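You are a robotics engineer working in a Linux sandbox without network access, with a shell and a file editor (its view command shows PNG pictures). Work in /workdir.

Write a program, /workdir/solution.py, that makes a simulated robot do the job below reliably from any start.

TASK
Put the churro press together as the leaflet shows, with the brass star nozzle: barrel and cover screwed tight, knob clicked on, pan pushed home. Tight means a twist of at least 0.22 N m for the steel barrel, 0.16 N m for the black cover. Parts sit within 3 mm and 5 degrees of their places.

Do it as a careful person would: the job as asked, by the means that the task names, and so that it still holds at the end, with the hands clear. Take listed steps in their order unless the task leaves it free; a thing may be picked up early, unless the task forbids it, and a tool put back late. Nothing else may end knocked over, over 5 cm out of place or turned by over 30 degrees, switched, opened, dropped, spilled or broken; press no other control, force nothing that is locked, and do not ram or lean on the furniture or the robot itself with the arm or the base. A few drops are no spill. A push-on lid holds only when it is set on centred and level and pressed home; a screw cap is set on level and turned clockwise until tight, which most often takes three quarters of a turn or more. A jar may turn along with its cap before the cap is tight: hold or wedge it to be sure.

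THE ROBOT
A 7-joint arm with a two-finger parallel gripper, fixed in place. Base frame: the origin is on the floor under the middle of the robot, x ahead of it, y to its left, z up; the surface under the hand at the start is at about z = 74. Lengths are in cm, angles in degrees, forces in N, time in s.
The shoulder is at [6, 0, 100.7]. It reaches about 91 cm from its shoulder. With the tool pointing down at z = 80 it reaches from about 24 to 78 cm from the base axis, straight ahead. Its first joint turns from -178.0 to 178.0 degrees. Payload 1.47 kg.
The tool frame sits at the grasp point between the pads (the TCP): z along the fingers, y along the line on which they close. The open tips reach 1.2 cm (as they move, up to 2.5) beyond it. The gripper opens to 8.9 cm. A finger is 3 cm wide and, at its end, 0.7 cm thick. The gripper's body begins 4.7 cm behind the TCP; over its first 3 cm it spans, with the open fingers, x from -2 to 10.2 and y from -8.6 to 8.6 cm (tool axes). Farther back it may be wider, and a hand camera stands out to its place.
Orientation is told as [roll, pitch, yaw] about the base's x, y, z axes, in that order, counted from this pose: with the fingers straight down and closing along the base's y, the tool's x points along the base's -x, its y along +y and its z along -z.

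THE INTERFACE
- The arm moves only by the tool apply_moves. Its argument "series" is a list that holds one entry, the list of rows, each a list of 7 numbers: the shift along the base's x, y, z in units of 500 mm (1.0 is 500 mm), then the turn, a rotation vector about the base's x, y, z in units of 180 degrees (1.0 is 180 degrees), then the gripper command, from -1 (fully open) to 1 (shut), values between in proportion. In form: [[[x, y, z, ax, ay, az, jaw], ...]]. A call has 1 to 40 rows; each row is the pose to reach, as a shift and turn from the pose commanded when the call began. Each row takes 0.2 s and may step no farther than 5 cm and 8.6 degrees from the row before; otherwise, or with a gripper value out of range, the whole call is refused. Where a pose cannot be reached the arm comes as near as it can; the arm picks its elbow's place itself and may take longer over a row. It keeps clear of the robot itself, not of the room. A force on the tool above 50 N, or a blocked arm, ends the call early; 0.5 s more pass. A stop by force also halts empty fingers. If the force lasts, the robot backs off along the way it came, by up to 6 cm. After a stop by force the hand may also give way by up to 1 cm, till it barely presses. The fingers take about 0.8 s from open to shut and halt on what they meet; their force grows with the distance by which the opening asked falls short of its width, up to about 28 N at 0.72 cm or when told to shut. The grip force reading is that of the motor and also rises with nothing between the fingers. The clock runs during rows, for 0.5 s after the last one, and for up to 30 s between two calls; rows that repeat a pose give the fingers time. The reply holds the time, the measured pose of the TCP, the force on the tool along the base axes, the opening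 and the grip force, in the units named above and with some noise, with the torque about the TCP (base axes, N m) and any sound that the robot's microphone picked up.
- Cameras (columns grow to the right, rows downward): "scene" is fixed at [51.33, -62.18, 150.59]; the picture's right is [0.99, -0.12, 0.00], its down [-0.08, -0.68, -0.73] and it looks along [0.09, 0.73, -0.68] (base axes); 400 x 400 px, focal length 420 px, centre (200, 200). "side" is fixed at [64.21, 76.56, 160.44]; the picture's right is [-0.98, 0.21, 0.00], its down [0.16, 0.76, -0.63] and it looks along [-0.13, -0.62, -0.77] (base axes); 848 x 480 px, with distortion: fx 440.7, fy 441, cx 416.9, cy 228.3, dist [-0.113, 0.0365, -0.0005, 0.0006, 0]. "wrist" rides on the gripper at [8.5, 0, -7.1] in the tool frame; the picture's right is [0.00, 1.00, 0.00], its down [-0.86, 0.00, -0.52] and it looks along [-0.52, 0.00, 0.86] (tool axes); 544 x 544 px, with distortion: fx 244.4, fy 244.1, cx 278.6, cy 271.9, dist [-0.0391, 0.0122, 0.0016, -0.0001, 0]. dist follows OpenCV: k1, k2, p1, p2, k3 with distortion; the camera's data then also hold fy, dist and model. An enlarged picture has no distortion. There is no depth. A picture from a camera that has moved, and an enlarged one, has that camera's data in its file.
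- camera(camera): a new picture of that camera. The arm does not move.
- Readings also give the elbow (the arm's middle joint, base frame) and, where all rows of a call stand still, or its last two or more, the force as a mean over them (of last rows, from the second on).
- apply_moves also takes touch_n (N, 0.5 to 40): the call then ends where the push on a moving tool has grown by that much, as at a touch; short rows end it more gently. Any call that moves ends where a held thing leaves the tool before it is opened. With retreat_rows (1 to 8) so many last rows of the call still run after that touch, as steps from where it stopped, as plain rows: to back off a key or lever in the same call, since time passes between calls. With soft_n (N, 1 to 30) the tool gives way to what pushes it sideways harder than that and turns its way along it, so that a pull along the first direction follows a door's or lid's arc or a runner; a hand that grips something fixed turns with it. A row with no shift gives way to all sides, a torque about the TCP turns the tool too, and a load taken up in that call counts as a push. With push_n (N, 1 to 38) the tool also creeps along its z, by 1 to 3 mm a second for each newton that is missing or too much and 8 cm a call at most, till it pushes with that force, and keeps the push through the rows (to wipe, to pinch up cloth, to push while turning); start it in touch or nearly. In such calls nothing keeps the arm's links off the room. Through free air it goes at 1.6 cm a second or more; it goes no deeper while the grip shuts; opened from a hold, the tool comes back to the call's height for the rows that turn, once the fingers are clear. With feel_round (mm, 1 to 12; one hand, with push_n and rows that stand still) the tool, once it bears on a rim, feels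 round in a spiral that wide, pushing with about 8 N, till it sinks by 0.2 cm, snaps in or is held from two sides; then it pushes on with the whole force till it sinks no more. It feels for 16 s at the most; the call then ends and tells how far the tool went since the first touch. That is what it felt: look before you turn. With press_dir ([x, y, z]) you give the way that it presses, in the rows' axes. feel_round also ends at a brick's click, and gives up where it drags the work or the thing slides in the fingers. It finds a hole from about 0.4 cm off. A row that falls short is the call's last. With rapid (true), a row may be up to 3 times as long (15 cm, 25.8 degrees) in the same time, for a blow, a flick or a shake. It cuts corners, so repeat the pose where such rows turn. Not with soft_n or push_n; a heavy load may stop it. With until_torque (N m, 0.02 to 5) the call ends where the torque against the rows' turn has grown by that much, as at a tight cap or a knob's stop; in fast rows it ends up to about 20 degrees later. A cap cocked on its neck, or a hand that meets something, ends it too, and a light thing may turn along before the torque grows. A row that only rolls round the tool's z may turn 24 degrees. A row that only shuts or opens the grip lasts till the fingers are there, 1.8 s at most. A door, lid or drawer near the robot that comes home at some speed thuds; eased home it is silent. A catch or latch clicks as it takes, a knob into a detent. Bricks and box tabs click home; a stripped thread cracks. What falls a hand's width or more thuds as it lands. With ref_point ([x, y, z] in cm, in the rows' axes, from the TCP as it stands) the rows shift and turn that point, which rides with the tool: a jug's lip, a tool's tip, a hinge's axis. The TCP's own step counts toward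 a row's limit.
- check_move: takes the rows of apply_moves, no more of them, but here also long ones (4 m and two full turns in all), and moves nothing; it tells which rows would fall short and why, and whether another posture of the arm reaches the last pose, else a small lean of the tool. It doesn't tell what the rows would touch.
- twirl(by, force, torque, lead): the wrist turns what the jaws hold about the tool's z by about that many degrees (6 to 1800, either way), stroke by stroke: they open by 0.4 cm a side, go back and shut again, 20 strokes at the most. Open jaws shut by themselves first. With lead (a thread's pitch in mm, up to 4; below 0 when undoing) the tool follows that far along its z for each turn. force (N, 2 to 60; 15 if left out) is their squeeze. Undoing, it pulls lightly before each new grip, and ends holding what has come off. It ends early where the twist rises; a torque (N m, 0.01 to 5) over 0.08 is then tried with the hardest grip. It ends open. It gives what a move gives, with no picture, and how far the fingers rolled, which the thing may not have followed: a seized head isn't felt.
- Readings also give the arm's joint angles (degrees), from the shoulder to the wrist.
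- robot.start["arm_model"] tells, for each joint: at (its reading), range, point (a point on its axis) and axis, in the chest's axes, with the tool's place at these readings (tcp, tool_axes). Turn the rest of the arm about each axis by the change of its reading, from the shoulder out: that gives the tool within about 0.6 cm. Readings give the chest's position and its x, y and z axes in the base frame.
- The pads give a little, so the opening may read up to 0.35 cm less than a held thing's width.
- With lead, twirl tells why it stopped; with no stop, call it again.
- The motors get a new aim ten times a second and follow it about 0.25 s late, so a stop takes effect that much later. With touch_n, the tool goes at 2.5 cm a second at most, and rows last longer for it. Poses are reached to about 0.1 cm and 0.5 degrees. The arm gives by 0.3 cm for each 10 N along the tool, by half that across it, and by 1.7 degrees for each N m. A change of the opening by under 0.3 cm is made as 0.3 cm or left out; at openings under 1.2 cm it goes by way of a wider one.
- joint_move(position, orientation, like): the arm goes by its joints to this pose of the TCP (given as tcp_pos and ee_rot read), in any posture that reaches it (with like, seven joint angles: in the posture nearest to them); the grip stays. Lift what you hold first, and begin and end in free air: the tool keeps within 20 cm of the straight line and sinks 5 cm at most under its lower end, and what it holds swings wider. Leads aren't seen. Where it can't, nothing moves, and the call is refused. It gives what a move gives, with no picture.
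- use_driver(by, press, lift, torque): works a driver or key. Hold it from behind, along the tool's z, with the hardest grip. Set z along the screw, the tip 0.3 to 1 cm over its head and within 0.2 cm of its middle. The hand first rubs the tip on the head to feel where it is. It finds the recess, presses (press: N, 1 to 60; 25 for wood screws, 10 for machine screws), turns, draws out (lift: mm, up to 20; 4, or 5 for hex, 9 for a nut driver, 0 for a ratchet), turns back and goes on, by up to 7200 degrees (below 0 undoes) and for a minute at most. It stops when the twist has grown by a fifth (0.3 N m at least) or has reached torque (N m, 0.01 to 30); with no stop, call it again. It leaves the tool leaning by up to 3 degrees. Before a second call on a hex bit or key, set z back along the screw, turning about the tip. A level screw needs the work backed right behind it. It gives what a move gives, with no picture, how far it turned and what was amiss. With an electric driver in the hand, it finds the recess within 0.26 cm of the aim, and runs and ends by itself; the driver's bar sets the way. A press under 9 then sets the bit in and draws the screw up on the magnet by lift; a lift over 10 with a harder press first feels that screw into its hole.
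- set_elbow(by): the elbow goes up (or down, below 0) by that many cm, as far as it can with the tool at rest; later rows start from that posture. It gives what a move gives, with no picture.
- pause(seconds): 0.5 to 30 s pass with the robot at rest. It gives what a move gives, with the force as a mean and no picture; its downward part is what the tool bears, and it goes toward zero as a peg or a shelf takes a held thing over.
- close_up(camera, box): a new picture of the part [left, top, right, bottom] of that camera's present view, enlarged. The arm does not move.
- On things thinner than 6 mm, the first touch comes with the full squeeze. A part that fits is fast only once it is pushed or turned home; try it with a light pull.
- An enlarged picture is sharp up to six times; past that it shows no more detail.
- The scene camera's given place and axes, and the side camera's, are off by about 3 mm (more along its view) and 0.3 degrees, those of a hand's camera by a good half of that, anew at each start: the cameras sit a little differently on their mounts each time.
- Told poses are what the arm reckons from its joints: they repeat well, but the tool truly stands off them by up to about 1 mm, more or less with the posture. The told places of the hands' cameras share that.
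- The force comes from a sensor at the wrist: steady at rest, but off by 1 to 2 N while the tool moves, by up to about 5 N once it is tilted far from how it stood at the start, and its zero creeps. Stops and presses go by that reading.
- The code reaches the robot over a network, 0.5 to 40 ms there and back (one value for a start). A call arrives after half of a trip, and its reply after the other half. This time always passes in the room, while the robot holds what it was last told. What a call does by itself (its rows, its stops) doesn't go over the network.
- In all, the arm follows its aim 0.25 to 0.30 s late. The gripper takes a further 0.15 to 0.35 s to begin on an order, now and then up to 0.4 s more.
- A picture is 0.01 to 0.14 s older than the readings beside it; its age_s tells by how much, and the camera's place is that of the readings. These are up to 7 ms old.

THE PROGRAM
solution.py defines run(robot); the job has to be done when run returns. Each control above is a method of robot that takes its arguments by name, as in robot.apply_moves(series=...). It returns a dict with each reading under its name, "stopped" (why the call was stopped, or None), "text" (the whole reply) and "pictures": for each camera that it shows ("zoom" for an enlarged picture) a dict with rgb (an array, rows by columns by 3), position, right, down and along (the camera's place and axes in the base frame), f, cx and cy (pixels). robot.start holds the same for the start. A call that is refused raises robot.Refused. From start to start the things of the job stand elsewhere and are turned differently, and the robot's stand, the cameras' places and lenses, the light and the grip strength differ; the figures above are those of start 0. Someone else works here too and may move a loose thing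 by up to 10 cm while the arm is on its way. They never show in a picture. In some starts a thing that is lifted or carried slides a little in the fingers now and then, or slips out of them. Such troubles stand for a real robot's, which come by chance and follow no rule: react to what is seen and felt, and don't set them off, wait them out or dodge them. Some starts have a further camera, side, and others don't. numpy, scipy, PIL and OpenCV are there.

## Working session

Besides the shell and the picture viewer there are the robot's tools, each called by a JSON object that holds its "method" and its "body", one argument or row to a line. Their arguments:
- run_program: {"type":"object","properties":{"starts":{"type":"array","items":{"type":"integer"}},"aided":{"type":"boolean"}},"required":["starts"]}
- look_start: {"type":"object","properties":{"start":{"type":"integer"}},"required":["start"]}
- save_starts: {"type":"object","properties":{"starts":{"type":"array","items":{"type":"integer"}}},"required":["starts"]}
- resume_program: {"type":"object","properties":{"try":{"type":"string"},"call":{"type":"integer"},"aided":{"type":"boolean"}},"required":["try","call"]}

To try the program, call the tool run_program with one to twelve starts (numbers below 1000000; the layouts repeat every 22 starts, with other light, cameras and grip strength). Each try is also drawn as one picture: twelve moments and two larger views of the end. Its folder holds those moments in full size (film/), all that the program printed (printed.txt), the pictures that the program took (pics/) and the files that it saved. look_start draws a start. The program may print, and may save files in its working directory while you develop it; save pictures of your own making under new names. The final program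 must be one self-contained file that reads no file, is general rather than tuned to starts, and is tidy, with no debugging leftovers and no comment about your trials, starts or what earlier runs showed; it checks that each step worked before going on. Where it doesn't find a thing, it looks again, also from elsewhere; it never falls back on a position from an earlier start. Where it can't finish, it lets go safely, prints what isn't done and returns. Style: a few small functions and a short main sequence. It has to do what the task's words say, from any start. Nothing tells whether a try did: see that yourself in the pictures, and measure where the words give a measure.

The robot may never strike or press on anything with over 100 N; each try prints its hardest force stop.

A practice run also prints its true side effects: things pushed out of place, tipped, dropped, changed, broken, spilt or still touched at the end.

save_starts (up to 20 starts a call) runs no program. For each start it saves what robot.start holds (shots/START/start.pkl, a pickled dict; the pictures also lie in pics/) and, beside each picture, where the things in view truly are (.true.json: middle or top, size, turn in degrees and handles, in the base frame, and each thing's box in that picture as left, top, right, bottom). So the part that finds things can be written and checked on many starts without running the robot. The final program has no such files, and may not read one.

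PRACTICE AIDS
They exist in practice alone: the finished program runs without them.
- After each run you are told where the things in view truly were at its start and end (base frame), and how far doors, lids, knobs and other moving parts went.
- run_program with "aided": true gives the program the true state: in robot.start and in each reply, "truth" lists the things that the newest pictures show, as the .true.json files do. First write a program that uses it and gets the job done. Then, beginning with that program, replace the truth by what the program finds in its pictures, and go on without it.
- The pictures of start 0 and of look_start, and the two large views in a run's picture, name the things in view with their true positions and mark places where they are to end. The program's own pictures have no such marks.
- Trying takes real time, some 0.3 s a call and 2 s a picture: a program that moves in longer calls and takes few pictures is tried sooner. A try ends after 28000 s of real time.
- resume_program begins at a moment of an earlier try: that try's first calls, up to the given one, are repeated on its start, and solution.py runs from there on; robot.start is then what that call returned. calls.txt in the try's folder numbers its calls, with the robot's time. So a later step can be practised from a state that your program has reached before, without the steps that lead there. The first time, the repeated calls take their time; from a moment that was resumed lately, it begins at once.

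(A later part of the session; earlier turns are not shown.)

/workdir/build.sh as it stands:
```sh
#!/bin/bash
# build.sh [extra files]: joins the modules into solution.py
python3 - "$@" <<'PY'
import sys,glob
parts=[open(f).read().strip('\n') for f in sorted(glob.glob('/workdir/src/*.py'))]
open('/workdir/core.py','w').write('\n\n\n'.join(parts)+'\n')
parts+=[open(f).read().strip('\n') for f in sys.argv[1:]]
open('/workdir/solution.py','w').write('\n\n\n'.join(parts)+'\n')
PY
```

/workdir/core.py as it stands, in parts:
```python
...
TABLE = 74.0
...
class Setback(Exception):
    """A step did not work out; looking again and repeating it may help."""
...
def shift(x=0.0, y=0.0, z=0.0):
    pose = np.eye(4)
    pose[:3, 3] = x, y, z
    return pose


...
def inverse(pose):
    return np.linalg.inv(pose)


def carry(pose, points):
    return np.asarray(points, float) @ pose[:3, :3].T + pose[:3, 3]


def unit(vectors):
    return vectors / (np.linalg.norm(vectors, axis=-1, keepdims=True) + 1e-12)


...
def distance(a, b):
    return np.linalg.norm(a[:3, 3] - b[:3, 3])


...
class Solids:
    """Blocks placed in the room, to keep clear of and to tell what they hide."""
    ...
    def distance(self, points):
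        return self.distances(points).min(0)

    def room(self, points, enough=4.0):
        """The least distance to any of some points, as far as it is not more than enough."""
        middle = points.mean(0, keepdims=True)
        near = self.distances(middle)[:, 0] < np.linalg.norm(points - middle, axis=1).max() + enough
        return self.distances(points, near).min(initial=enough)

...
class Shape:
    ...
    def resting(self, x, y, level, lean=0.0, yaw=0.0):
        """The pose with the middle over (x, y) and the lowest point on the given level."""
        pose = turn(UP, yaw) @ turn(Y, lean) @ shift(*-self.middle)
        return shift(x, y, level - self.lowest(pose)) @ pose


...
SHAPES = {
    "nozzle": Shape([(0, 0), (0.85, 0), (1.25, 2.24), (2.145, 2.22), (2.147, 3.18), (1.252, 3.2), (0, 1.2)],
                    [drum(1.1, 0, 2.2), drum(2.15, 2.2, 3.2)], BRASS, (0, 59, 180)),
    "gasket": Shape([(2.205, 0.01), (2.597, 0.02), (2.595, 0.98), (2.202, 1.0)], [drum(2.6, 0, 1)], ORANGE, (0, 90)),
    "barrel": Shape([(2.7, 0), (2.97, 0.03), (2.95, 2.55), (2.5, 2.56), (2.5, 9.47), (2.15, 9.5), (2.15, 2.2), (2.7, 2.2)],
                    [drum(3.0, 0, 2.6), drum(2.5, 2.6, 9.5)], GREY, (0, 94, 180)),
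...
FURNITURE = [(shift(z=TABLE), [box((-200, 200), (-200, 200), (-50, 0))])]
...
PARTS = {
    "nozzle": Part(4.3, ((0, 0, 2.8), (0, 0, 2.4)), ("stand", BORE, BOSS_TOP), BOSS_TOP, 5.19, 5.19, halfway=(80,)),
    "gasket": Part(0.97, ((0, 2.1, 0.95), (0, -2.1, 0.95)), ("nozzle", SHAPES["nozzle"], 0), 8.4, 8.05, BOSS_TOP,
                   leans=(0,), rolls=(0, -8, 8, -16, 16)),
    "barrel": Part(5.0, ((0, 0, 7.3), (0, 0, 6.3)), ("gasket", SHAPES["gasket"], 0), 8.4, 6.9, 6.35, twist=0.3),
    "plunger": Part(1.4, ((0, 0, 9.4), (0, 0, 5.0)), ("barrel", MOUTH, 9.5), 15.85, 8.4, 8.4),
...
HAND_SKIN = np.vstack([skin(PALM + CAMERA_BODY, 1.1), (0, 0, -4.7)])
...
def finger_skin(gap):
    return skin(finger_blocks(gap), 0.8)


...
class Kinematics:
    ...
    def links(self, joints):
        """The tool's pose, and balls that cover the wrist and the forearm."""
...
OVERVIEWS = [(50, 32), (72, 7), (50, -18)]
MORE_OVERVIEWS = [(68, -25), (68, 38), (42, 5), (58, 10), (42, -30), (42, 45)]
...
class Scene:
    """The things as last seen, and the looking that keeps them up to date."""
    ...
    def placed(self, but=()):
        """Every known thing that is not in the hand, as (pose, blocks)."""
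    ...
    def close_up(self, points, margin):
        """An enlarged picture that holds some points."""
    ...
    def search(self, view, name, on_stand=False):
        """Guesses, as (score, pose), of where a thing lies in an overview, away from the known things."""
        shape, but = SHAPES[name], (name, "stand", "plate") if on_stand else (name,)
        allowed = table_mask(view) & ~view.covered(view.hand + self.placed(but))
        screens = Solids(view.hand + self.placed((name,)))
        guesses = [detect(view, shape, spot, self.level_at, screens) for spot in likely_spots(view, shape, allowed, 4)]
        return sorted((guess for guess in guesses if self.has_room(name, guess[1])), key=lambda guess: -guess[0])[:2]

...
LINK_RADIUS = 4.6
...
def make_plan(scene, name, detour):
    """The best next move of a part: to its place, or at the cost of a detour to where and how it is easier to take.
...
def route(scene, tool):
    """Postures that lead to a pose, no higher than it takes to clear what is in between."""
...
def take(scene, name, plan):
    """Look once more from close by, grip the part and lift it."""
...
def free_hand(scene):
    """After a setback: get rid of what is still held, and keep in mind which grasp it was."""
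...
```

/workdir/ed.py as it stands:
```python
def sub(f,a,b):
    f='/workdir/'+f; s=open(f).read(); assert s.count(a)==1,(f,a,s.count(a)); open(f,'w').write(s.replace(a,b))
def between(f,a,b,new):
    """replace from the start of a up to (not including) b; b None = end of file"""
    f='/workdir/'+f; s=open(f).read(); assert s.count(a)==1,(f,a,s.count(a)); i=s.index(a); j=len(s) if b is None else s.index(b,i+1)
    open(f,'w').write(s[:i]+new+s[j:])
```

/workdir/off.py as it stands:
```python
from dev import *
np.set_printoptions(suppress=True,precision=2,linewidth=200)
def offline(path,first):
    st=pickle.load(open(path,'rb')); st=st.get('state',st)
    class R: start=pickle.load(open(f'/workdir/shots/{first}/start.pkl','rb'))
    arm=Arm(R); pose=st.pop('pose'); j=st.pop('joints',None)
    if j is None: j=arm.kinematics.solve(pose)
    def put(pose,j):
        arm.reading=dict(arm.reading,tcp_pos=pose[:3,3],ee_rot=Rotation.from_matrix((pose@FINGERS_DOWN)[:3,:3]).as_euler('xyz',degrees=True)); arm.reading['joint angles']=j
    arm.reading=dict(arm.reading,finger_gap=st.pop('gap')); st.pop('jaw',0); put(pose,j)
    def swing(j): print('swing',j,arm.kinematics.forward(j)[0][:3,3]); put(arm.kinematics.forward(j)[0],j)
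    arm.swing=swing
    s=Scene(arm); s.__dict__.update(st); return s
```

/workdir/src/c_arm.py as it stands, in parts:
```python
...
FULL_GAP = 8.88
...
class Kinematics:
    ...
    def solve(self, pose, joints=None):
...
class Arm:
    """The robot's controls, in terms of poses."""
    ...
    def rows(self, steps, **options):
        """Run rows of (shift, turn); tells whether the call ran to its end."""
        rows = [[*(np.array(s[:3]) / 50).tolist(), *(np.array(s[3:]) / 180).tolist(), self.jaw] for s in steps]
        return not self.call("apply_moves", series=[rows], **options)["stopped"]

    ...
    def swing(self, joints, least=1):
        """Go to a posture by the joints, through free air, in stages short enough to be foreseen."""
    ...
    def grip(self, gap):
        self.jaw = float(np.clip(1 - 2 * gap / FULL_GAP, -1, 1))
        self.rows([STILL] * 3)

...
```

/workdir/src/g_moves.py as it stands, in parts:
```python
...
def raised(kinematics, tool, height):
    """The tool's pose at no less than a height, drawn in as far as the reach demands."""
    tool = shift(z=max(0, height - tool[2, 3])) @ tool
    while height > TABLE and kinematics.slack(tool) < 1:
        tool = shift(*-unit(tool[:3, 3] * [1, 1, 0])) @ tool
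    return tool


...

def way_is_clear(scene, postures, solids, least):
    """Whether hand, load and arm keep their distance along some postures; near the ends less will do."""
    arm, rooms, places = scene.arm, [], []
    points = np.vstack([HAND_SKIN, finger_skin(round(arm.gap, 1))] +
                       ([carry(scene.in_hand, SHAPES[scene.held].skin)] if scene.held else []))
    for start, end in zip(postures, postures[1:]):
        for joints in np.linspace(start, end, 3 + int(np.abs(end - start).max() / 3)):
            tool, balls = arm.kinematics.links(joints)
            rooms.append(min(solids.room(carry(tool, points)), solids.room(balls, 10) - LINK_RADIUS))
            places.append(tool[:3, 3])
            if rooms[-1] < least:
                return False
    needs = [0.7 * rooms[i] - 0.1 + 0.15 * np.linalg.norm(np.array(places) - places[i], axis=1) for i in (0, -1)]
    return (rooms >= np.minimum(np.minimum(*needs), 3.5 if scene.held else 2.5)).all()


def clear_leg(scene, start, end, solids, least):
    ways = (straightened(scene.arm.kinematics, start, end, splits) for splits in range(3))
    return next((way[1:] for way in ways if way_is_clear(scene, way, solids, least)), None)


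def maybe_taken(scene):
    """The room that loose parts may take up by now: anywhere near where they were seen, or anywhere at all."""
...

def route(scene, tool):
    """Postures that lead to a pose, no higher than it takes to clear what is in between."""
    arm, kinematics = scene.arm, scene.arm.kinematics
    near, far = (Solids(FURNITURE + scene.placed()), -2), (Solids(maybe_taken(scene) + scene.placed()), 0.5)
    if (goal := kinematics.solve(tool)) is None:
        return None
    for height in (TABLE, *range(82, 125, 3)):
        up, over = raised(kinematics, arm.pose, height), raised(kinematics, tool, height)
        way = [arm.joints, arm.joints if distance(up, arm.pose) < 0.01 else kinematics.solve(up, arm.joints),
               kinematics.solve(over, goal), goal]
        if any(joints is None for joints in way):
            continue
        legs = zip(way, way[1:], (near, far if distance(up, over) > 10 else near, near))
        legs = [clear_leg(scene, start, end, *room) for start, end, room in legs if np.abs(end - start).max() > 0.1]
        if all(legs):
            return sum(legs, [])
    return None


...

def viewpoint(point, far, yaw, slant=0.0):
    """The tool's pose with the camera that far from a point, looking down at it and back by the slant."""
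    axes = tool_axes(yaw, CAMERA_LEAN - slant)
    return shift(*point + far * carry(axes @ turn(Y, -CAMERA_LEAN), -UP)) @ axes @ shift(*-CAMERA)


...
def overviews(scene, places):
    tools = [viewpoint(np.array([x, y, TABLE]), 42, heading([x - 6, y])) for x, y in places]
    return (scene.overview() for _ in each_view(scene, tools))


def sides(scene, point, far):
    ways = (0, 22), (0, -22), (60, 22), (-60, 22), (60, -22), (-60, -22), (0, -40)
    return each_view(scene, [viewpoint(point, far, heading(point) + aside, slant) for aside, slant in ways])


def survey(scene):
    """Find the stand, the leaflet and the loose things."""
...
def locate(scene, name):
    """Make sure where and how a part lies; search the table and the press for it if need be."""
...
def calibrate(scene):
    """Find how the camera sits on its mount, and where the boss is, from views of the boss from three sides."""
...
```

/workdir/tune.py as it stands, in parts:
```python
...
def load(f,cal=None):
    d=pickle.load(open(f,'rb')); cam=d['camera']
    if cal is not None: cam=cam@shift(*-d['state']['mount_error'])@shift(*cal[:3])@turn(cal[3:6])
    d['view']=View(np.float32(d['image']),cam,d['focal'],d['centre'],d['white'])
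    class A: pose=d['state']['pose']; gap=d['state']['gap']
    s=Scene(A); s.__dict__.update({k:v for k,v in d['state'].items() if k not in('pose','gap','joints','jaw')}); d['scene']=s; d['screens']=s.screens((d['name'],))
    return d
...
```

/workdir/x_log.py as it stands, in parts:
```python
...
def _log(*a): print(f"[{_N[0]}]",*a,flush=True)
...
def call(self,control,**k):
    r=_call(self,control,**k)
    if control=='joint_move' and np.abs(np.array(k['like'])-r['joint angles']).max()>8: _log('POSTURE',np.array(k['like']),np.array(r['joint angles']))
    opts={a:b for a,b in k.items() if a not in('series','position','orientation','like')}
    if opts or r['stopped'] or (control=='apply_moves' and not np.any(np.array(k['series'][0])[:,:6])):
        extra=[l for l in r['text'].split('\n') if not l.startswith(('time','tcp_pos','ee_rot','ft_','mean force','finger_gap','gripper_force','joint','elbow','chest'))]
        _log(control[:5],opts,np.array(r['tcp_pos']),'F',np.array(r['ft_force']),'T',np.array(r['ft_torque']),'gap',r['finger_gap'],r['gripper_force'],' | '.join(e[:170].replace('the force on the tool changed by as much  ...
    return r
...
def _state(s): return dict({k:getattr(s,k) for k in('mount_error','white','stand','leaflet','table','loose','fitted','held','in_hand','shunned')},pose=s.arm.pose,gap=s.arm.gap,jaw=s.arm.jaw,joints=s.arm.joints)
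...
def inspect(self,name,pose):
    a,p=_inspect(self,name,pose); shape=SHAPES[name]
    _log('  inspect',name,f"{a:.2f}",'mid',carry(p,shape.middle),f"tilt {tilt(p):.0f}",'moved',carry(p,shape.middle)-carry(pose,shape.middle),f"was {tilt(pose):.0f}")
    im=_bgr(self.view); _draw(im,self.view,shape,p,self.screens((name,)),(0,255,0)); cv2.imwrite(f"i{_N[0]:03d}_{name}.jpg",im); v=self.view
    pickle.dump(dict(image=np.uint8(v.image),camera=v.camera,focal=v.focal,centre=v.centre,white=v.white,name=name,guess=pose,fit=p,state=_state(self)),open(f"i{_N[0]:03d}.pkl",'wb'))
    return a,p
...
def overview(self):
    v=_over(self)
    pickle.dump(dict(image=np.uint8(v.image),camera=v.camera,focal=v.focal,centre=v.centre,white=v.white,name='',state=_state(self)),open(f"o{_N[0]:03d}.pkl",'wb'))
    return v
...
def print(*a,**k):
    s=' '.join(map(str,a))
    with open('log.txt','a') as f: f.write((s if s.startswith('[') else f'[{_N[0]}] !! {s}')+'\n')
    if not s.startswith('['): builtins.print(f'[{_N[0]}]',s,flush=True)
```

View /workdir/v/b.png

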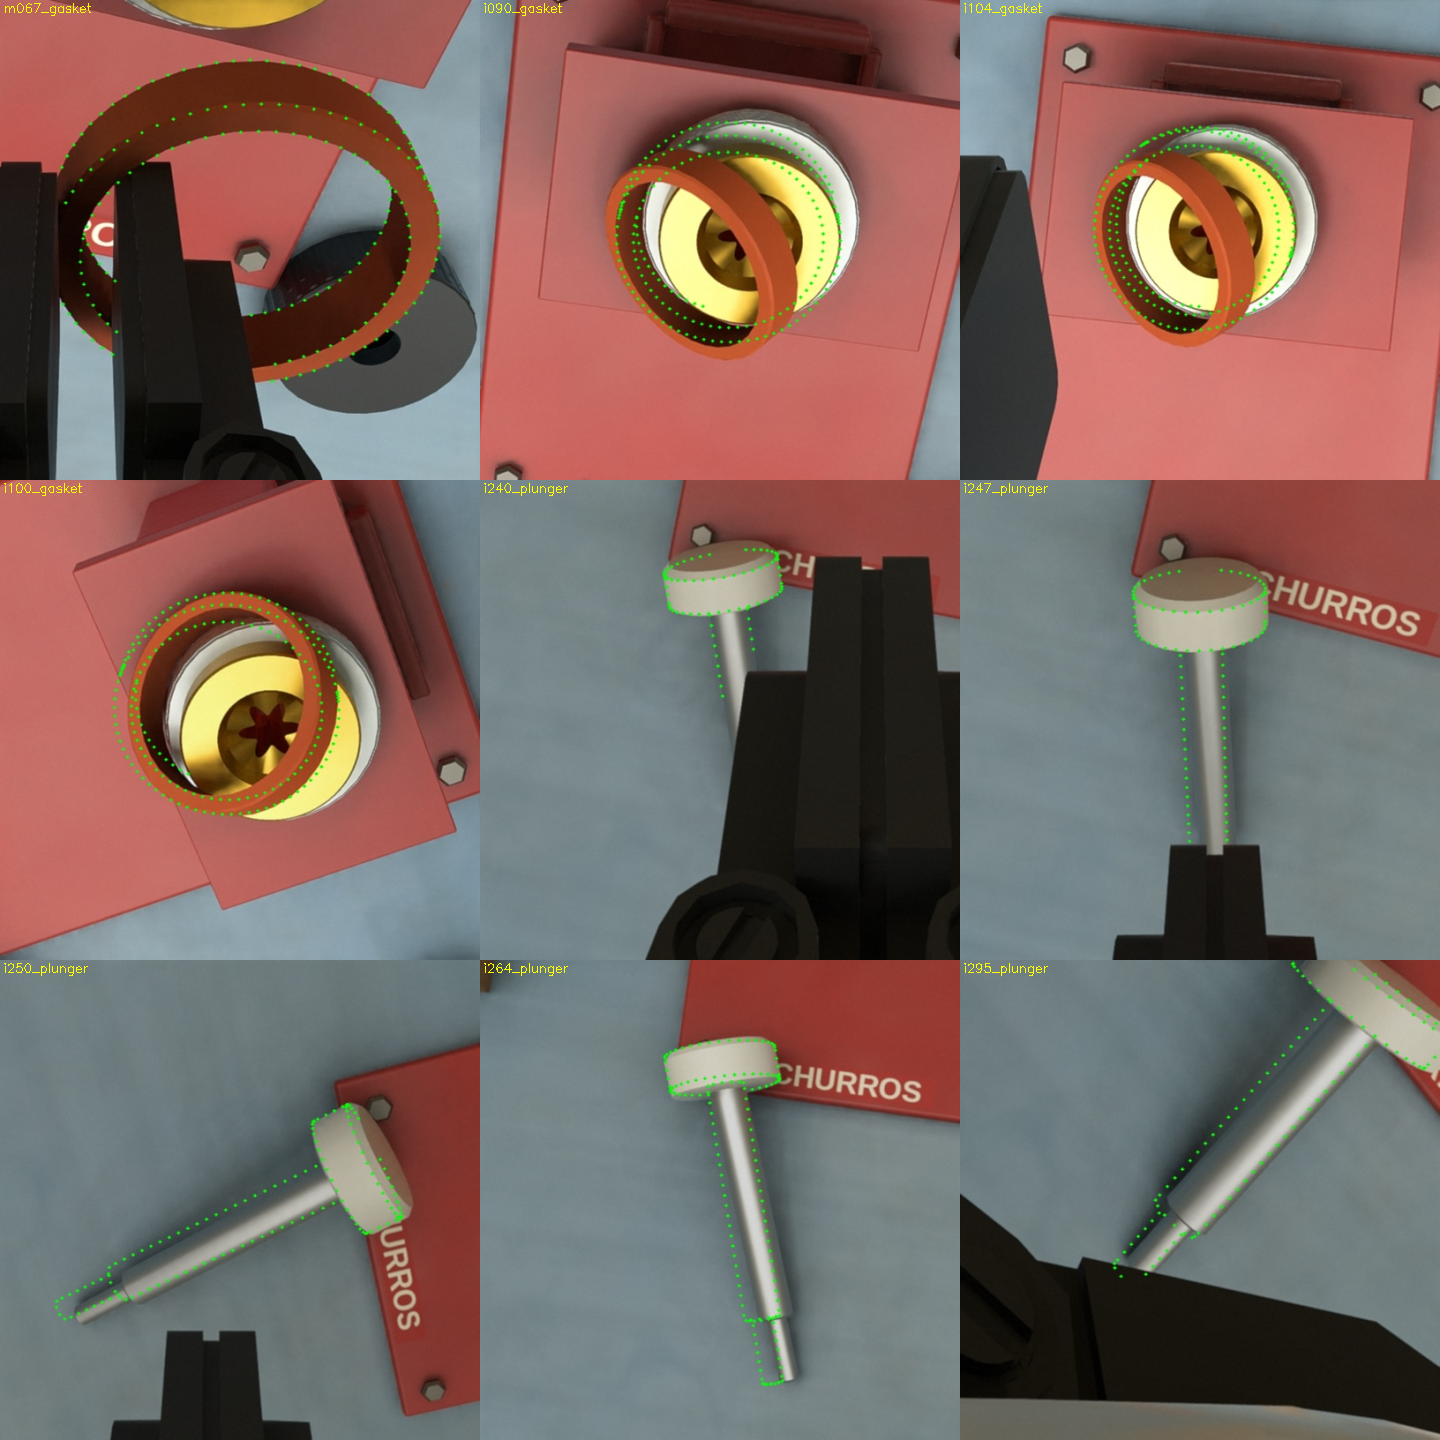

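```bash
cd /workdir && python3 - <<'E'
import glob,re
for f in sorted(glob.glob('runs/03[124]*/log.txt')):
    L=open(f).read().split('\n')
    cal=[l for l in L if 'CAL' in l]
    for i,l in enumerate(L):
        if '== fit pan' in l:
            plan=[x for x in L[:i] if 'PLAN pan' in x][-1]
            out=[]
            for x in L[i+1:i+40]:
                if '==' in x: break
                m=re.search(r"touch_n': (10|2|5|12)\} \[(.*?)\] F \[(.*?)\]",x)
                if m and (m[1]!='5' or 'TOUCH' in x): out.append(f"{m[1]}:{','.join(m[2].split())}{'T' if 'TOUCH' in x else ''}"+(f" F({','.join(m[3].split())})" if m[1]=='10' else ''))
                if 'slide_in foot' in x: out.append(x.split('slide_in')[1])
            if out: print(f[5:16],re.search(r'put\[.*?\]',plan)[0],cal[-1].split('] [')[1].split('leaf')[0],' | '.join(out))
E
echo; python3 - <<'E'
import glob,re
for f in sorted(glob.glob('/workdir/runs/03[124]*/log.txt')):
    L=open(f).read().split('\n')
    for i,l in enumerate(L):
        if '== fit gasket' in l:
            out=[]
            for x in L[i+1:i+40]:
                if '==' in x: break
                if 'gasket held' in x: out.append(re.sub(r' +',' ',x.split('] d ')[1]))
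                m=re.search(r"touch_n': (4|3)\} \[(.*?)\]",x)
                if m: out.append(f"t{m[1]}:{m[2].split()[2]}")
                m=re.search(r"first touch: (\[.*?\])",x)
                if m: out.append(m[1])
                m=re.search(r"push_n': (10|20|30|38),.*?\} \[(.*?)\]",x)
                if m: out.append(f"p{m[1]}:{m[2].split()[2]}")
                if 'set_on foot' in x: out.append(x.split('set_on')[1])
            if out: print(f[14:25],' '.join(out))
E
```

```text
031_start2/ put[lean 50 cam 0] 66.1   0.02 74.  ] 0.13  12:59.8,-0.01,78.11 | 2:59.85,-0.01,77.83T | 5:60.39,0.01,77.82T |  foot [-1.91  0.06  0.63]
031_start5/ put[lean 50 cam -0] 65.93  4.89 74.  ] -0.09  5:52.96,4.94,77.98T | 12:53.95,4.95,77.94T | 2:53.94,4.96,77.94T | 5:53.95,4.95,77.94T | 12:53.96,4.99,77.93T | 10:50.97,4.99,78.21 F(0.1,0.3,0.5)
031_start6/ put[lean 50 cam -0] 66.13  4.96 74.  ] -0.14  12:59.86,4.88,77.88 | 2:59.87,4.85,77.37T | 5:60.47,4.89,77.39T |  foot [-1.86 -0.02  0.38]
032_start10 put[lean 20 cam 180] 65.85  9.86 74.  ] -0.15  10:59.38,9.9,77.53 F(-1.4,-0.8,2.5) | 2:59.43,9.89,77.54T | 5:60.44,9.87,77.57T | 12:60.46,9.88,77.42T
032_start10 put[lean 20 cam 180] 65.85  9.86 74.  ] -0.15  10:59.54,10.07,77.74 F(-0.2,-1.4,-0.3) | 2:59.55,10.03,77.67T | 5:59.96,10.12,77.65T |  foot [-2.06  0.08  0.77]
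032_start11 put[lean 20 cam -180] 66.13  9.96 74.  ] 0.05  10:59.88,10.01,77.56 F(-0.2,0.1,-1.1) | 2:59.85,10.,77.39T | 5:60.37,10.01,77.41T |  foot [-2.02  0.03  0.74]
032_start3/ put[lean 20 cam -180] 65.85  9.92 74.  ] 0.07  10:59.77,10.03,77.59 F(0.1,-0.2,-0.3) | 2:59.76,10.04,77.59T | 5:60.41,10.06,77.59T | 12:60.42,10.04,77.58T
032_start3/ put[lean 30 cam -180] 65.85  9.92 74.  ] 0.07  10:60.36,10.07,77.84 F(0.,-0.2,-0.8) | 2:60.41,10.,77.66T | 5:60.82,10.03,77.65T |  foot [-1.98  0.03  0.76]
032_start4/ put[lean 20 cam 180] 66.02 20.15 74.  ] -0.31  10:59.52,20.11,77.56 F(-0.1,-0.3,-0.6) | 2:59.52,20.13,77.34T | 5:60.04,20.07,77.35T |  foot [-2.06 -0.    0.69]
032_start5/ put[lean 20 cam 180] 65.91  4.92 74.  ] -0.09  10:59.81,4.97,77.59 F(0.1,-0.1,0.5) | 2:59.83,4.99,77.39T | 5:60.21,4.98,77.4T |  foot [-2.07 -0.06  0.75]
032_start7/ put[lean 50 cam -0] 66.09  0.04 74.  ] -0.07  10:59.81,0.03,77.69 F(0.5,0.6,-0.5) | 2:59.8,-0.02,77.45T | 5:60.32,-0.01,77.44T |  foot [-1.95 -0.    0.62]
032_start8/ put[lean 20 cam -180] 71.03 14.97 74.  ] 0.38  10:58.94,14.88,77.52T F(-1.2,0.1,-0.7) | 10:64.7,15.16,77.54 F(-0.8,0.,-0.7) | 2:64.76,15.12,77.45T | 5:65.21,15.1,77.43T |  foot [-1.97  0.12  0.76]
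032_start9/ put[lean 20 cam 180] 65.8  20.08 74.  ] -0.07  10:59.73,19.99,77.68 F(0.2,-0.1,-1.1) | 2:59.73,20.07,77.44T | 5:60.34,20.06,77.46T |  foot [-1.83 -0.02  0.71]
034_start12 put[lean 50 cam 0] 65.97 -0.08 74.  ] 0.11  10:59.8,-0.04,77.84 F(0.3,0.3,-1.4) | 2:59.84,-0.04,77.58T | 5:60.27,-0.02,77.56T |  foot [-1.99 -0.06  0.6 ]
034_start13 put[lean 20 cam 180] 66.1   9.95 74.  ] -0.27  10:53.91,10.2,77.54T F(-1.5,0.3,0.) | 10:53.87,10.33,77.55T F(-2.1,0.2,0.3) | 10:59.78,9.99,77.63 F(-0.6,0.3,-0.1) | 2:59.78,9.97,77.34T | 5:60.14,9.96,77.39T |  foot [-2.09 -0.17  0.75]
034_start15 put[lean 20 cam 180] 65.89  9.94 74.  ] -0.01  10:54.02,10.07,77.68T F(-0.6,-0.4,-0.5) | 10:53.97,10.09,77.77T F(-0.6,-0.8,0.1) | 10:59.77,9.81,77.75 F(0.8,0.9,-0.8) | 2:59.8,9.84,77.46T | 5:60.28,9.83,77.45T |  foot [-1.98 -0.19  0.59]
034_start19 put[lean 20 cam 180] 66.01  4.83 74.  ] -0.13  10:59.83,5.05,77.48 F(0.1,-0.2,-1.8) | 2:59.83,5.04,77.41T | 5:60.1,5.06,77.4T |  foot [-2.13  0.02  0.8 ]
034_start21 put[lean 50 cam -0] 66.18 -0.   74.  ] -0.07  10:54.41,-0.06,77.8T F(-0.5,0.6,-1.6) | 10:54.4,0.06,77.82T F(-1.4,0.8,-1.5) | 10:54.43,-0.12,77.85T F(-0.5,0.8,-1.6) | 10:59.86,0.25,78.03 F(-2.9,0.7,4.7) | 2:59.87,0.27,78.04T | 5:60.63,0.24,78.08T |  foot [-1.8   0.29  1.14]

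031_start2/ [0.35 0.18 0.06] turn [-2.21 0.79 -0. ] t4:85.66 [0.26, -0.45, -0.6]  foot [ 0.37 -0.38  7.87] t3:85.52 p10:85.31 p20:84.71
031_start4/ [-0.08 -0.1 -0.19] turn [-0.44 -0.21 0. ] t4:85.35 [-0.2, -0.1, -0.37]  foot [-0.1  -0.03  8.02] t3:85.45 p10:85.32 p20:85.14 p30:84.66
031_start5/ [-0.06 0.06 -0.03] turn [-0.2 -0.31 -0. ] t4:85.29 [-0.2, -0.15, -0.39]  foot [-0.14 -0.11  7.96] t3:85.45 p10:85.3 p20:84.86
031_start6/ [ 0.06 -0.02 -0.21] turn [ 0. 0.4 -0. ] t4:85.16 [-0.08, 0.09, -0.22]  foot [0.04 0.18 8.17] t3:85.67 p10:85.39 p20:84.84
032_start10 [-0.24 0.01 0.17] turn [ 3.51 -0.46 -0. ] t4:85.46 [-0.34, 0.03, -0.59]  foot [-0.1   0.04  7.84] t3:85.55 p10:85.28 p20:84.8
032_start11 [0.17 0.1 0.04] turn [ 0.49 -0.05 0. ] t4:85.35 [-0.17, -0.09, -0.38]  foot [ 0.   -0.01  7.95] t3:85.58 p10:85.35 p20:84.55
032_start3/ [-0.27 0.01 0.09] turn [ 2.7 -1.3 0.01] t4:85.18 [-0.22, -0.14, -0.23]  foot [-0.12 -0.09  7.99] t3:85.54 p10:84.85
032_start4/ [ 0.04 -0.08 0.03] turn [ 0.06 -0.16 0. ] t4:85.21 [-0.27, -0.24, -0.26]  foot [-0.03 -0.1   7.93] t3:85.51 p10:85.31 p20:85.13 p30:84.76
032_start5/ [-0.17 0.08 0.03] turn [ 0.17 0.36 -0. ] t4:85.21 [-0.29, -0.1, -0.29]  foot [-0.27 -0.03  7.92] t3:85.38 p10:85.29 p20:84.81
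032_start7/ [ 0.02 -0.02 0.13] turn [ 2.53 1.43 -0.01] t4:85.43 [-0.28, 0.0, -0.32]  foot [-0.16 -0.07  7.84] t3:85.36 p10:85.02 p20:84.84
032_start8/ [-0. 0.16 0.06] turn [ 2.05 -1.2 -0.01] t4:85.27 [-0.29, -0.05, -0.34]  foot [-0.07 -0.13  7.91] t3:85.44 p10:85.28 p20:84.79
032_start9/ [-0.11 -0.08 -0.02] turn [ 0.31 -0.09 -0. ] t4:85.37 [-0.19, -0.06, -0.29]  foot [-0.12 -0.11  7.88] t3:85.47 p10:85.26 p20:84.75
034_start12 [-0.18 0.13 0.05] turn [ 0.14 0.14 -0. ] t4:85.39 [-0.26, -0.02, -0.51]  foot [-0.12 -0.01  7.81] t3:85.48 p10:85.26 p20:84.91
034_start13 [ 0.09 -0.02 -0. ] turn [ 0.29 -0.03 -0. ] t4:85.38 [-0.09, 0.18, -0.42]  foot [-0.04  0.13  7.92] t3:85.35 p10:84.8
034_start14 [-0.1 -0.14 0. ] turn [-0.17 -0.1 -0. ] t4:85.42 [-0.12, -0.16, -0.51]  foot [0.1  0.07 7.92] t3:85.44 p10:85.27 p20:84.83
034_start15 [-0.14 0.01 -0.02] turn [-0.06 -0.01 -0. ] t4:85.19 [-0.25, 0.1, -0.25]  foot [-0.04  0.06  7.96] t3:85.48 p10:85.24 p20:84.78
034_start16 [-0.07 -0.07 0.25] turn [-0.31 2.85 0. ] t4:85.59 [-0.55, 0.28, -0.65]  foot [-0.37  0.34  7.69] t3:85.97 p10:85.8 p20:85.79 p30:85.72 p38:85.67
034_start17 [0.02 0.15 0.05] turn [ 0.03 -0.5 -0. ] t4:85.32 [-0.23, -0.03, -0.26]  foot [-0.15 -0.11  7.9 ] t3:85.47 p10:85.29 p20:84.8
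034_start18 [-0.04 0.17 0.02] turn [ 0.22 -0.62 0. ] t4:85.37 [-0.3, -0.12, -0.16]  foot [-0.17 -0.09  7.85] t3:85.27 p10:84.95
034_start19 [ 0.32 -0.19 0.02] turn [ 1.77 -0.05 0. ] t4:85.31 [-0.34, 0.09, -0.39]  foot [-0.19  0.05  7.87] t3:85.52 p10:85.2 p20:84.83
034_start20 [ 0.27 0.11 -0.15] turn [ 1.45 -0.22 0. ] t4:84.9  foot [0.03 0.14 8.16] t3:85.53 p10:84.97
034_start21 [0.22 0.01 0.05] turn [-0.18 0.47 0. ] t4:85.18  foot [-0.06  0.05  8.1 ] t3:85.65 p10:85.34 p20:84.81
```

```bash
cd /workdir && cat dev.py | head -40; head -c 900 shots/3/pics/000_wrist.true.json; echo; cat > t5.py <<'E'
from off import *
import core
s=offline('runs/034_start17/i235.pkl',17)
s.loose['knob']=pickle.load(open('runs/034_start17/i235.pkl','rb'))['fit']
plan=make_plan(s,'knob',6); s.arm.reading['finger_gap']=3.76
tool=plan.start@plan.hold@shift(z=-4.5)
def wic(scene, postures, solids, least):
    arm, rooms, places = scene.arm, [], []
    points = np.vstack([HAND_SKIN, finger_skin(round(arm.gap, 1))])
    for start, end in zip(postures, postures[1:]):
        for joints in np.linspace(start, end, 3 + int(np.abs(end - start).max() / 3)):
            tool, balls = arm.kinematics.links(joints)
            rooms.append(min(solids.room(carry(tool, points)), solids.room(balls, 10) - LINK_RADIUS)); places.append(tool[:3,3])
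    r=old(scene,postures,solids,least)
    if len(postures)==2: print(r,places[0],places[-1],np.array(rooms).round(1)[::2])
    return r
old=core.way_is_clear; core.way_is_clear=wic
print(route(s,tool))
E
python3 t5.py | head -40
```

```text
from core import *
import pickle,json,time,glob,re
np.set_printoptions(suppress=True,precision=3,linewidth=160)
NAMES={'brass star nozzle':'nozzle','orange gasket':'gasket','white plunger':'plunger','wooden palm disc':'disc','steel drip pan':'pan','steel barrel':'barrel','black cover':'cover','red knob':'knob','nozzle block':'nozzle block'}
def truth(i):
    T={}
    for c in ['scene','wrist','side']:
        for t in json.load(open(f'shots/{i%22}/pics/000_{c}.true.json'))['things']:
            if t['name'] in NAMES: T[NAMES[t['name']]]=t
    return T
def pose_of(r):
    pose = shift(*r["tcp_pos"]); pose[:3, :3] = Rotation.from_euler("xyz", r["ee_rot"], degrees=True).as_matrix(); return pose @ FINGERS_DOWN
def draw(im,view,shape,pose,solids=None,col=(0,255,0),k=1):
    for u in view.outline(shape,pose,solids)[1]: cv2.circle(im,tuple(np.int32(((u+.5)*k-.5)*16)),10,col,-1,cv2.LINE_AA,4)
def bgr(view,k=1): return cv2.resize(np.uint8(np.clip(view.image[:,:,::-1],0,255)),None,fx=k,fy=k)
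def grid(ims,cols,out,size=None):
    if size: ims=[cv2.resize(i,(size,size),interpolation=cv2.INTER_AREA) for i in ims]
    ims=list(ims)
    while len(ims)%cols: ims.append(np.zeros_like(ims[0]))
    cv2.imwrite(out,np.vstack([np.hstack(ims[i:i+cols]) for i in range(0,len(ims),cols)]))
class FakeArm:
    gap=8.88
    def show(s,r):
        s.r=r; v=View.of(r['pictures']['wrist'],np.zeros(3)); s.pose=v.camera@turn(UP,-90)@turn(Y,CAMERA_LEAN)@shift(*-CAMERA)
    def ask(s,*a,**k): return s.r
{"time_s": 0.0, "things": [{"name": "brass star nozzle", "centre": [46.9, 23.0, 75.6], "size": [4.3, 4.3, 3.2], "yaw": -72.0, "tilt": 0, "foot_top_z": [74.0, 77.2], "box": [549, 225, 559, 249]}, {"name": "orange gasket", "centre": [65.1, 50.2, 74.5], "size": [5.2, 5.2, 1.0], "yaw": 46.0, "tilt": 0, "foot_top_z": [74.0, 75.0]}, {"name": "white plunger", "centre": [69.3, 24.2, 80.5], "size": [4.2, 4.2, 13.1], "yaw": -170.0, "tilt": 0, "foot_top_z": [74.0, 87.1], "box": [485, 328, 559, 401]}, {"name": "wooden palm disc", "centre": [44.2, -6.0, 74.7], "size": [5.4, 5.4, 1.4], "yaw": 124.0, "tilt": 0, "foot_top_z": [74.0, 75.4], "box": [352, 192, 393, 232]}, {"name": "steel drip pan", "centre": [68.3, -6.5, 74.9], "size": [5.4, 10.5, 1.8], "yaw": 16.0, "tilt": 0, "foot_top_z": [74.0, 75.8], "box": [316, 318, 375, 354]}, {"name": "steel barrel", "centre": [65.4, 36.4, 76.8], "size": [6.0, 6.0,
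False [71.78 -0.89 91.84] [76.32  8.97 81.18] [ 1.7  1.2  0.6 -0.3 -0.5 -0.6 -0.6 -0.7 -0.6 -0.6 -0.5 -0.3 -0.5  0.1  0.3  0.4  0.9  1.6  1.8]
False [71.78 -0.89 91.84] [76.31  8.97 82.  ] [ 1.7  1.2  0.6 -0.3 -0.7 -0.7 -0.6 -0.7 -0.7 -0.6 -0.3 -0.7 -0.4  0.2  0.6  0.6  0.9  1.6  2.1]
True [76.31  8.97 82.  ] [76.32  8.97 81.18] [2.4 2.4]
False [71.78 -0.89 91.84] [75.32  8.85 85.  ] [ 1.7  1.1  0.5 -0.1 -0.7 -0.7 -0.6 -0.7 -0.7 -0.6 -0.5 -0.6 -0.4 -0.3 -0.3 -0.3  0.2  0.8  1.3]
True [75.32  8.85 85.  ] [76.32  8.97 81.18] [1.6 2.1]
False [71.78 -0.89 91.84] [75.3   8.85 87.99] [ 1.7  1.1  0.4 -0.2 -0.5 -0.6 -0.7 -0.7 -0.7 -0.6 -0.6 -0.   0.7  0.9  1.   1.2  1.4  1.8  2.2]
True [75.3   8.85 87.99] [76.32  8.97 81.18] [2.5 2.2 2.4]
False [71.78 -0.89 91.84] [74.33  8.73 91.  ] [ 1.7  1.1  0.3 -0.3 -0.7 -0.7 -0.7 -0.7 -0.7 -0.1  0.1  0.2  0.6  1.3  1.9  2.5  3.1  3.5  4. ]
False [74.33  8.73 91.  ] [76.32  8.97 81.18] [4.  1.9 2.3]
True [71.78 -0.89 91.84] [71.78 -0.91 94.  ] [1.7 1.7]
False [71.78 -0.91 94.  ] [74.32  8.73 94.  ] [1.7 1.2 0.8 0.6 0.3 0.2 0.2 0.5 0.7 0.9 1.3 1.7 2.3 2.8 3.3 3.9 4.  4.  4. ]
False [74.32  8.73 94.  ] [76.32  8.97 81.18] [4.  4.  2.2 2.4]
True [71.78 -0.89 91.84] [71.78 -0.91 97.  ] [1.7 1.9]
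False [71.78 -0.91 97.  ] [73.34  8.62 97.  ] [2.3 1.7 1.2 0.8 0.6 0.5 0.5 0.7 1.  1.3 1.7 2.  2.4 2.8 3.3 3.5 3.6 3.7]
False [73.34  8.62 97.  ] [76.32  8.97 81.18] [3.8 4.  2.6 2.4]
True [71.78 -0.89 91.84] [ 71.77  -0.91 100.  ] [1.7 2.1 4. ]
False [ 71.77  -0.91 100.  ] [ 71.35   8.38 100.  ] [4.  3.4 2.9 2.7 2.5 2.4 2.2 2.2 2.1 2.2 2.3 2.2 2.2 2.3 2.5 2.8 3.2 3.7]
False [ 71.35   8.38 100.  ] [76.32  8.97 81.18] [3.7 3.5 4.  1.9 2.4]
True [71.78 -0.89 91.84] [ 71.78  -0.91 103.  ] [1.7 2.3 4. ]
True [ 71.78  -0.91 103.  ] [ 70.36   8.27 103.  ] [4. 4. 4. 4. 4. 4. 4. 4. 4. 4. 4. 4. 4. 4. 4. 4. 4.]
False [ 70.36   8.27 103.  ] [76.32  8.97 81.18] [4.  3.2 4.  3.  2.3]
True [71.78 -0.89 91.84] [ 71.78  -0.91 106.  ] [1.7 2.5 4.  4. ]
True [ 71.78  -0.91 106.  ] [ 69.35   8.15 105.99] [4. 4. 4. 4. 4. 4. 4. 4. 4. 4. 4. 4. 4. 4. 4. 4. 4.]
False [ 69.35   8.15 105.99] [76.32  8.97 81.18] [4.  4.  3.8 4.  2.  2.4]
True [71.78 -0.89 91.84] [ 71.78  -0.91 109.  ] [1.7 2.7 4.  4. ]
True [ 71.78  -0.91 109.  ] [ 67.36   7.91 108.99] [4. 4. 4. 4. 4. 4. 4. 4. 4. 4. 4. 4. 4. 4. 4. 4.]
False [ 67.36   7.91 108.99] [76.32  8.97 81.18] [4.  4.  3.3 4.  2.  2.4]
True [71.78 -0.89 91.84] [ 71.78  -0.91 112.  ] [1.7 2.7 4.  4.  4. ]
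True [ 71.78  -0.91 112.  ] [ 65.39   7.68 112.  ] [4. 4. 4. 4. 4. 4. 4. 4. 4. 4. 4. 4. 4. 4. 4. 4.]
False [ 65.39   7.68 112.  ] [76.32  8.97 81.18] [4.  4.  4.  3.8 4.  2.3]
True [71.78 -0.89 91.84] [ 71.77  -0.91 114.99] [1.7 2.8 4.  4.  4.  4. ]
True [ 71.77  -0.91 114.99] [ 63.4    7.45 115.  ] [4. 4. 4. 4. 4. 4. 4. 4. 4. 4. 4. 4. 4. 4. 4.]
False [ 63.4    7.45 115.  ] [76.32  8.97 81.18] [4.  4.  4.  4.  4.  3.7 2.3]
True [71.78 -0.89 91.84] [ 71.78  -0.91 118.  ] [1.7 2.9 4.  4.  4.  4.  4. ]
True [ 71.78  -0.91 118.  ] [ 60.42   7.1  117.99] [4. 4. 4. 4. 4. 4. 4. 4. 4. 4. 4. 4. 4. 4.]
False [ 60.42   7.1  117.99] [76.32  8.97 81.18] [4.  4.  4.  4.  3.2 4.  2.  2.4]
True [71.78 -0.89 91.84] [ 71.78  -0.91 121.  ] [1.7 2.9 4.  4.  4.  4.  4.  4. ]
True [ 71.78  -0.91 121.  ] [ 58.44   6.87 121.  ] [4. 4. 4. 4. 4. 4. 4. 4. 4. 4. 4. 4. 4. 4.]
False [ 58.44   6.87 121.  ] [76.32  8.97 81.18] [4.  4.  4.  4.  4.  3.9 4.  2.3]
True [71.78 -0.89 91.84] [ 70.78  -0.9  124.  ] [1.7 3.  4.  4.  4.  4.  4.  4.  4. ]
```

```bash
cd /workdir && python3 - <<'E'
from ed import *
sub('src/g_moves.py','def way_is_clear(scene, postures, solids, least):','def way_is_clear(scene, postures, solids, least, ample):')
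sub('src/g_moves.py','3.5 if scene.held else 2.5)).all()','ample)).all()')
sub('src/g_moves.py','''def clear_leg(scene, start, end, solids, least):''','''def clear_leg(scene, start, end, *room):''')
sub('src/g_moves.py','way_is_clear(scene, way, solids, least)','way_is_clear(scene, way, *room)')
between('src/g_moves.py','def route(scene, tool):','def viewpoint','''def route(scene, tool, ample=3.5):
    """Postures that lead to a pose, no higher than it takes to clear what is in between."""
    arm, kinematics = scene.arm, scene.arm.kinematics
    near = Solids(FURNITURE + scene.placed()), -2, 0.6 * ample
    far = Solids(maybe_taken(scene) + scene.placed()), 0.5, ample
    if (goal := kinematics.solve(tool)) is None:
        return None
    for height in (TABLE, *range(82, 125, 3)):
        up, over = raised(kinematics, arm.pose, height), raised(kinematics, tool, height)
        way = [arm.joints, arm.joints if distance(up, arm.pose) < 0.01 else kinematics.solve(up, arm.joints),
               kinematics.solve(over, goal), goal]
        if any(joints is None for joints in way):
            continue
        legs = zip(way, way[1:], (near, far if distance(up, over) > 10 else near, near))
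        legs = [clear_leg(scene, start, end, *room) for start, end, room in legs if np.abs(end - start).max() > 0.1]
        if all(legs):
            return sum(legs, [])
    return route(scene, tool, ample - 1.2) if ample > 2 else None


def travel(scene, tool):
    if (postures := route(scene, tool)) is None:
        raise Setback("no clear way for the arm")
    for joints in postures:
        scene.arm.swing(joints)


''')
E
cat > x_drop.py <<'E'
# practice only: drops parts on purpose and saves close-ups with the truth
NAMES={'brass star nozzle':'nozzle','orange gasket':'gasket','white plunger':'plunger','wooden palm disc':'disc','steel drip pan':'pan','steel barrel':'barrel','black cover':'cover','red knob':'knob','nozzle block':'nozzle block'}
_T={}
_ask2=Arm.ask
def ask2(self,control,**k):
    r=_ask2(self,control,**k)
    t=r.get('truth')
    if t is not None:
        for x in (t['things'] if isinstance(t,dict) else t):
            if x['name'] in NAMES: _T[NAMES[x['name']]]=x
    return r
Arm.ask=ask2
def _v(v): return dict(image=np.uint8(v.image),camera=v.camera,focal=v.focal,centre=v.centre,white=v.white)
def run(robot):
    rng=np.random.default_rng(int(1000*abs(robot.start['pictures']['wrist']['f']))%100000)
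    s=Scene(Arm(robot)); arm=s.arm
    survey(s); calibrate(s)
    names=list(PARTS); rng.shuffle(names)
    for name in names:
        try:
            locate(s,name); src=s.loose[name]
            plan=make_plan(s,name,6); take(s,name,plan)
            if rng.random()<0.65: at=carry(s.stand,[rng.uniform(-15,-3),rng.uniform(-8,8),0])
            else: at=s.stand[:3,3]+(src[:3,3]-s.stand[:3,3])*rng.uniform(0.25,0.8)
            goal=shift(at[0],at[1],TABLE+rng.uniform(10,20))@shift(*-plan.goal[:3,3])@plan.goal
            travel(s,raised(arm.kinematics,goal@inverse(s.in_hand),80))
            arm.jaw=-1.0 if name!='gasket' else 0.5
            v=unit(s.stand[:3,3]-src[:3,3])*[1,1,0]*0.4
            arm.rows([np.r_[v*i,0,0,0] for i in range(1,5)])
            s.held=None; arm.call('pause',seconds=3); arm.grip(FULL_GAP if rng.random()<.5 else 0)
            _T.pop(name,None); ov=[]
            for view in overviews(s,sorted(OVERVIEWS+MORE_OVERVIEWS,key=lambda xy:np.hypot(*(xy-at[:2])))):
                ov.append(dict(_v(view),state=pickle.loads(pickle.dumps(_state(s)))))
                if name in _T and len(ov)>1 or len(ov)>4: break
            if name not in _T: print('lost',name); continue
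            t=_T[name]; mid=np.array(t['centre']); cu=[]
            if mid[2]<73: print('fell',name); continue
            pose=shift(*mid-SHAPES[name].middle)
            for _ in itertools.islice(sides(s,mid,30),3):
                o=s.overview(); r=SHAPES[name].span+2.5
                view=s.close_up(mid[None],r); cu.append(dict(_v(view),state=pickle.loads(pickle.dumps(_state(s))),over=_v(o)))
            pickle.dump(dict(name=name,truth=_T[name],all=dict(_T),overviews=ov,closeups=cu),open(f'drop_{name}.pkl','wb'))
            _log('DROP',name,_T[name])
            sh=SHAPES[name]; s.loose[name]=sh.resting(mid[0],mid[1],TABLE,t['tilt'],0)
            try: s.loose[name]=s.inspect(name,s.loose[name])[1]
            except Exception as e: print(e)
        except Setback as e:
            print(name,e); free_hand(s)
E
./build.sh x_log.py x_drop.py; python3 t5.py 2>&1 | tail -1 | cut -c1-300; python3 -c "import solution"
```

```text
TypeError: wic() takes 4 positional arguments but 5 were given
```

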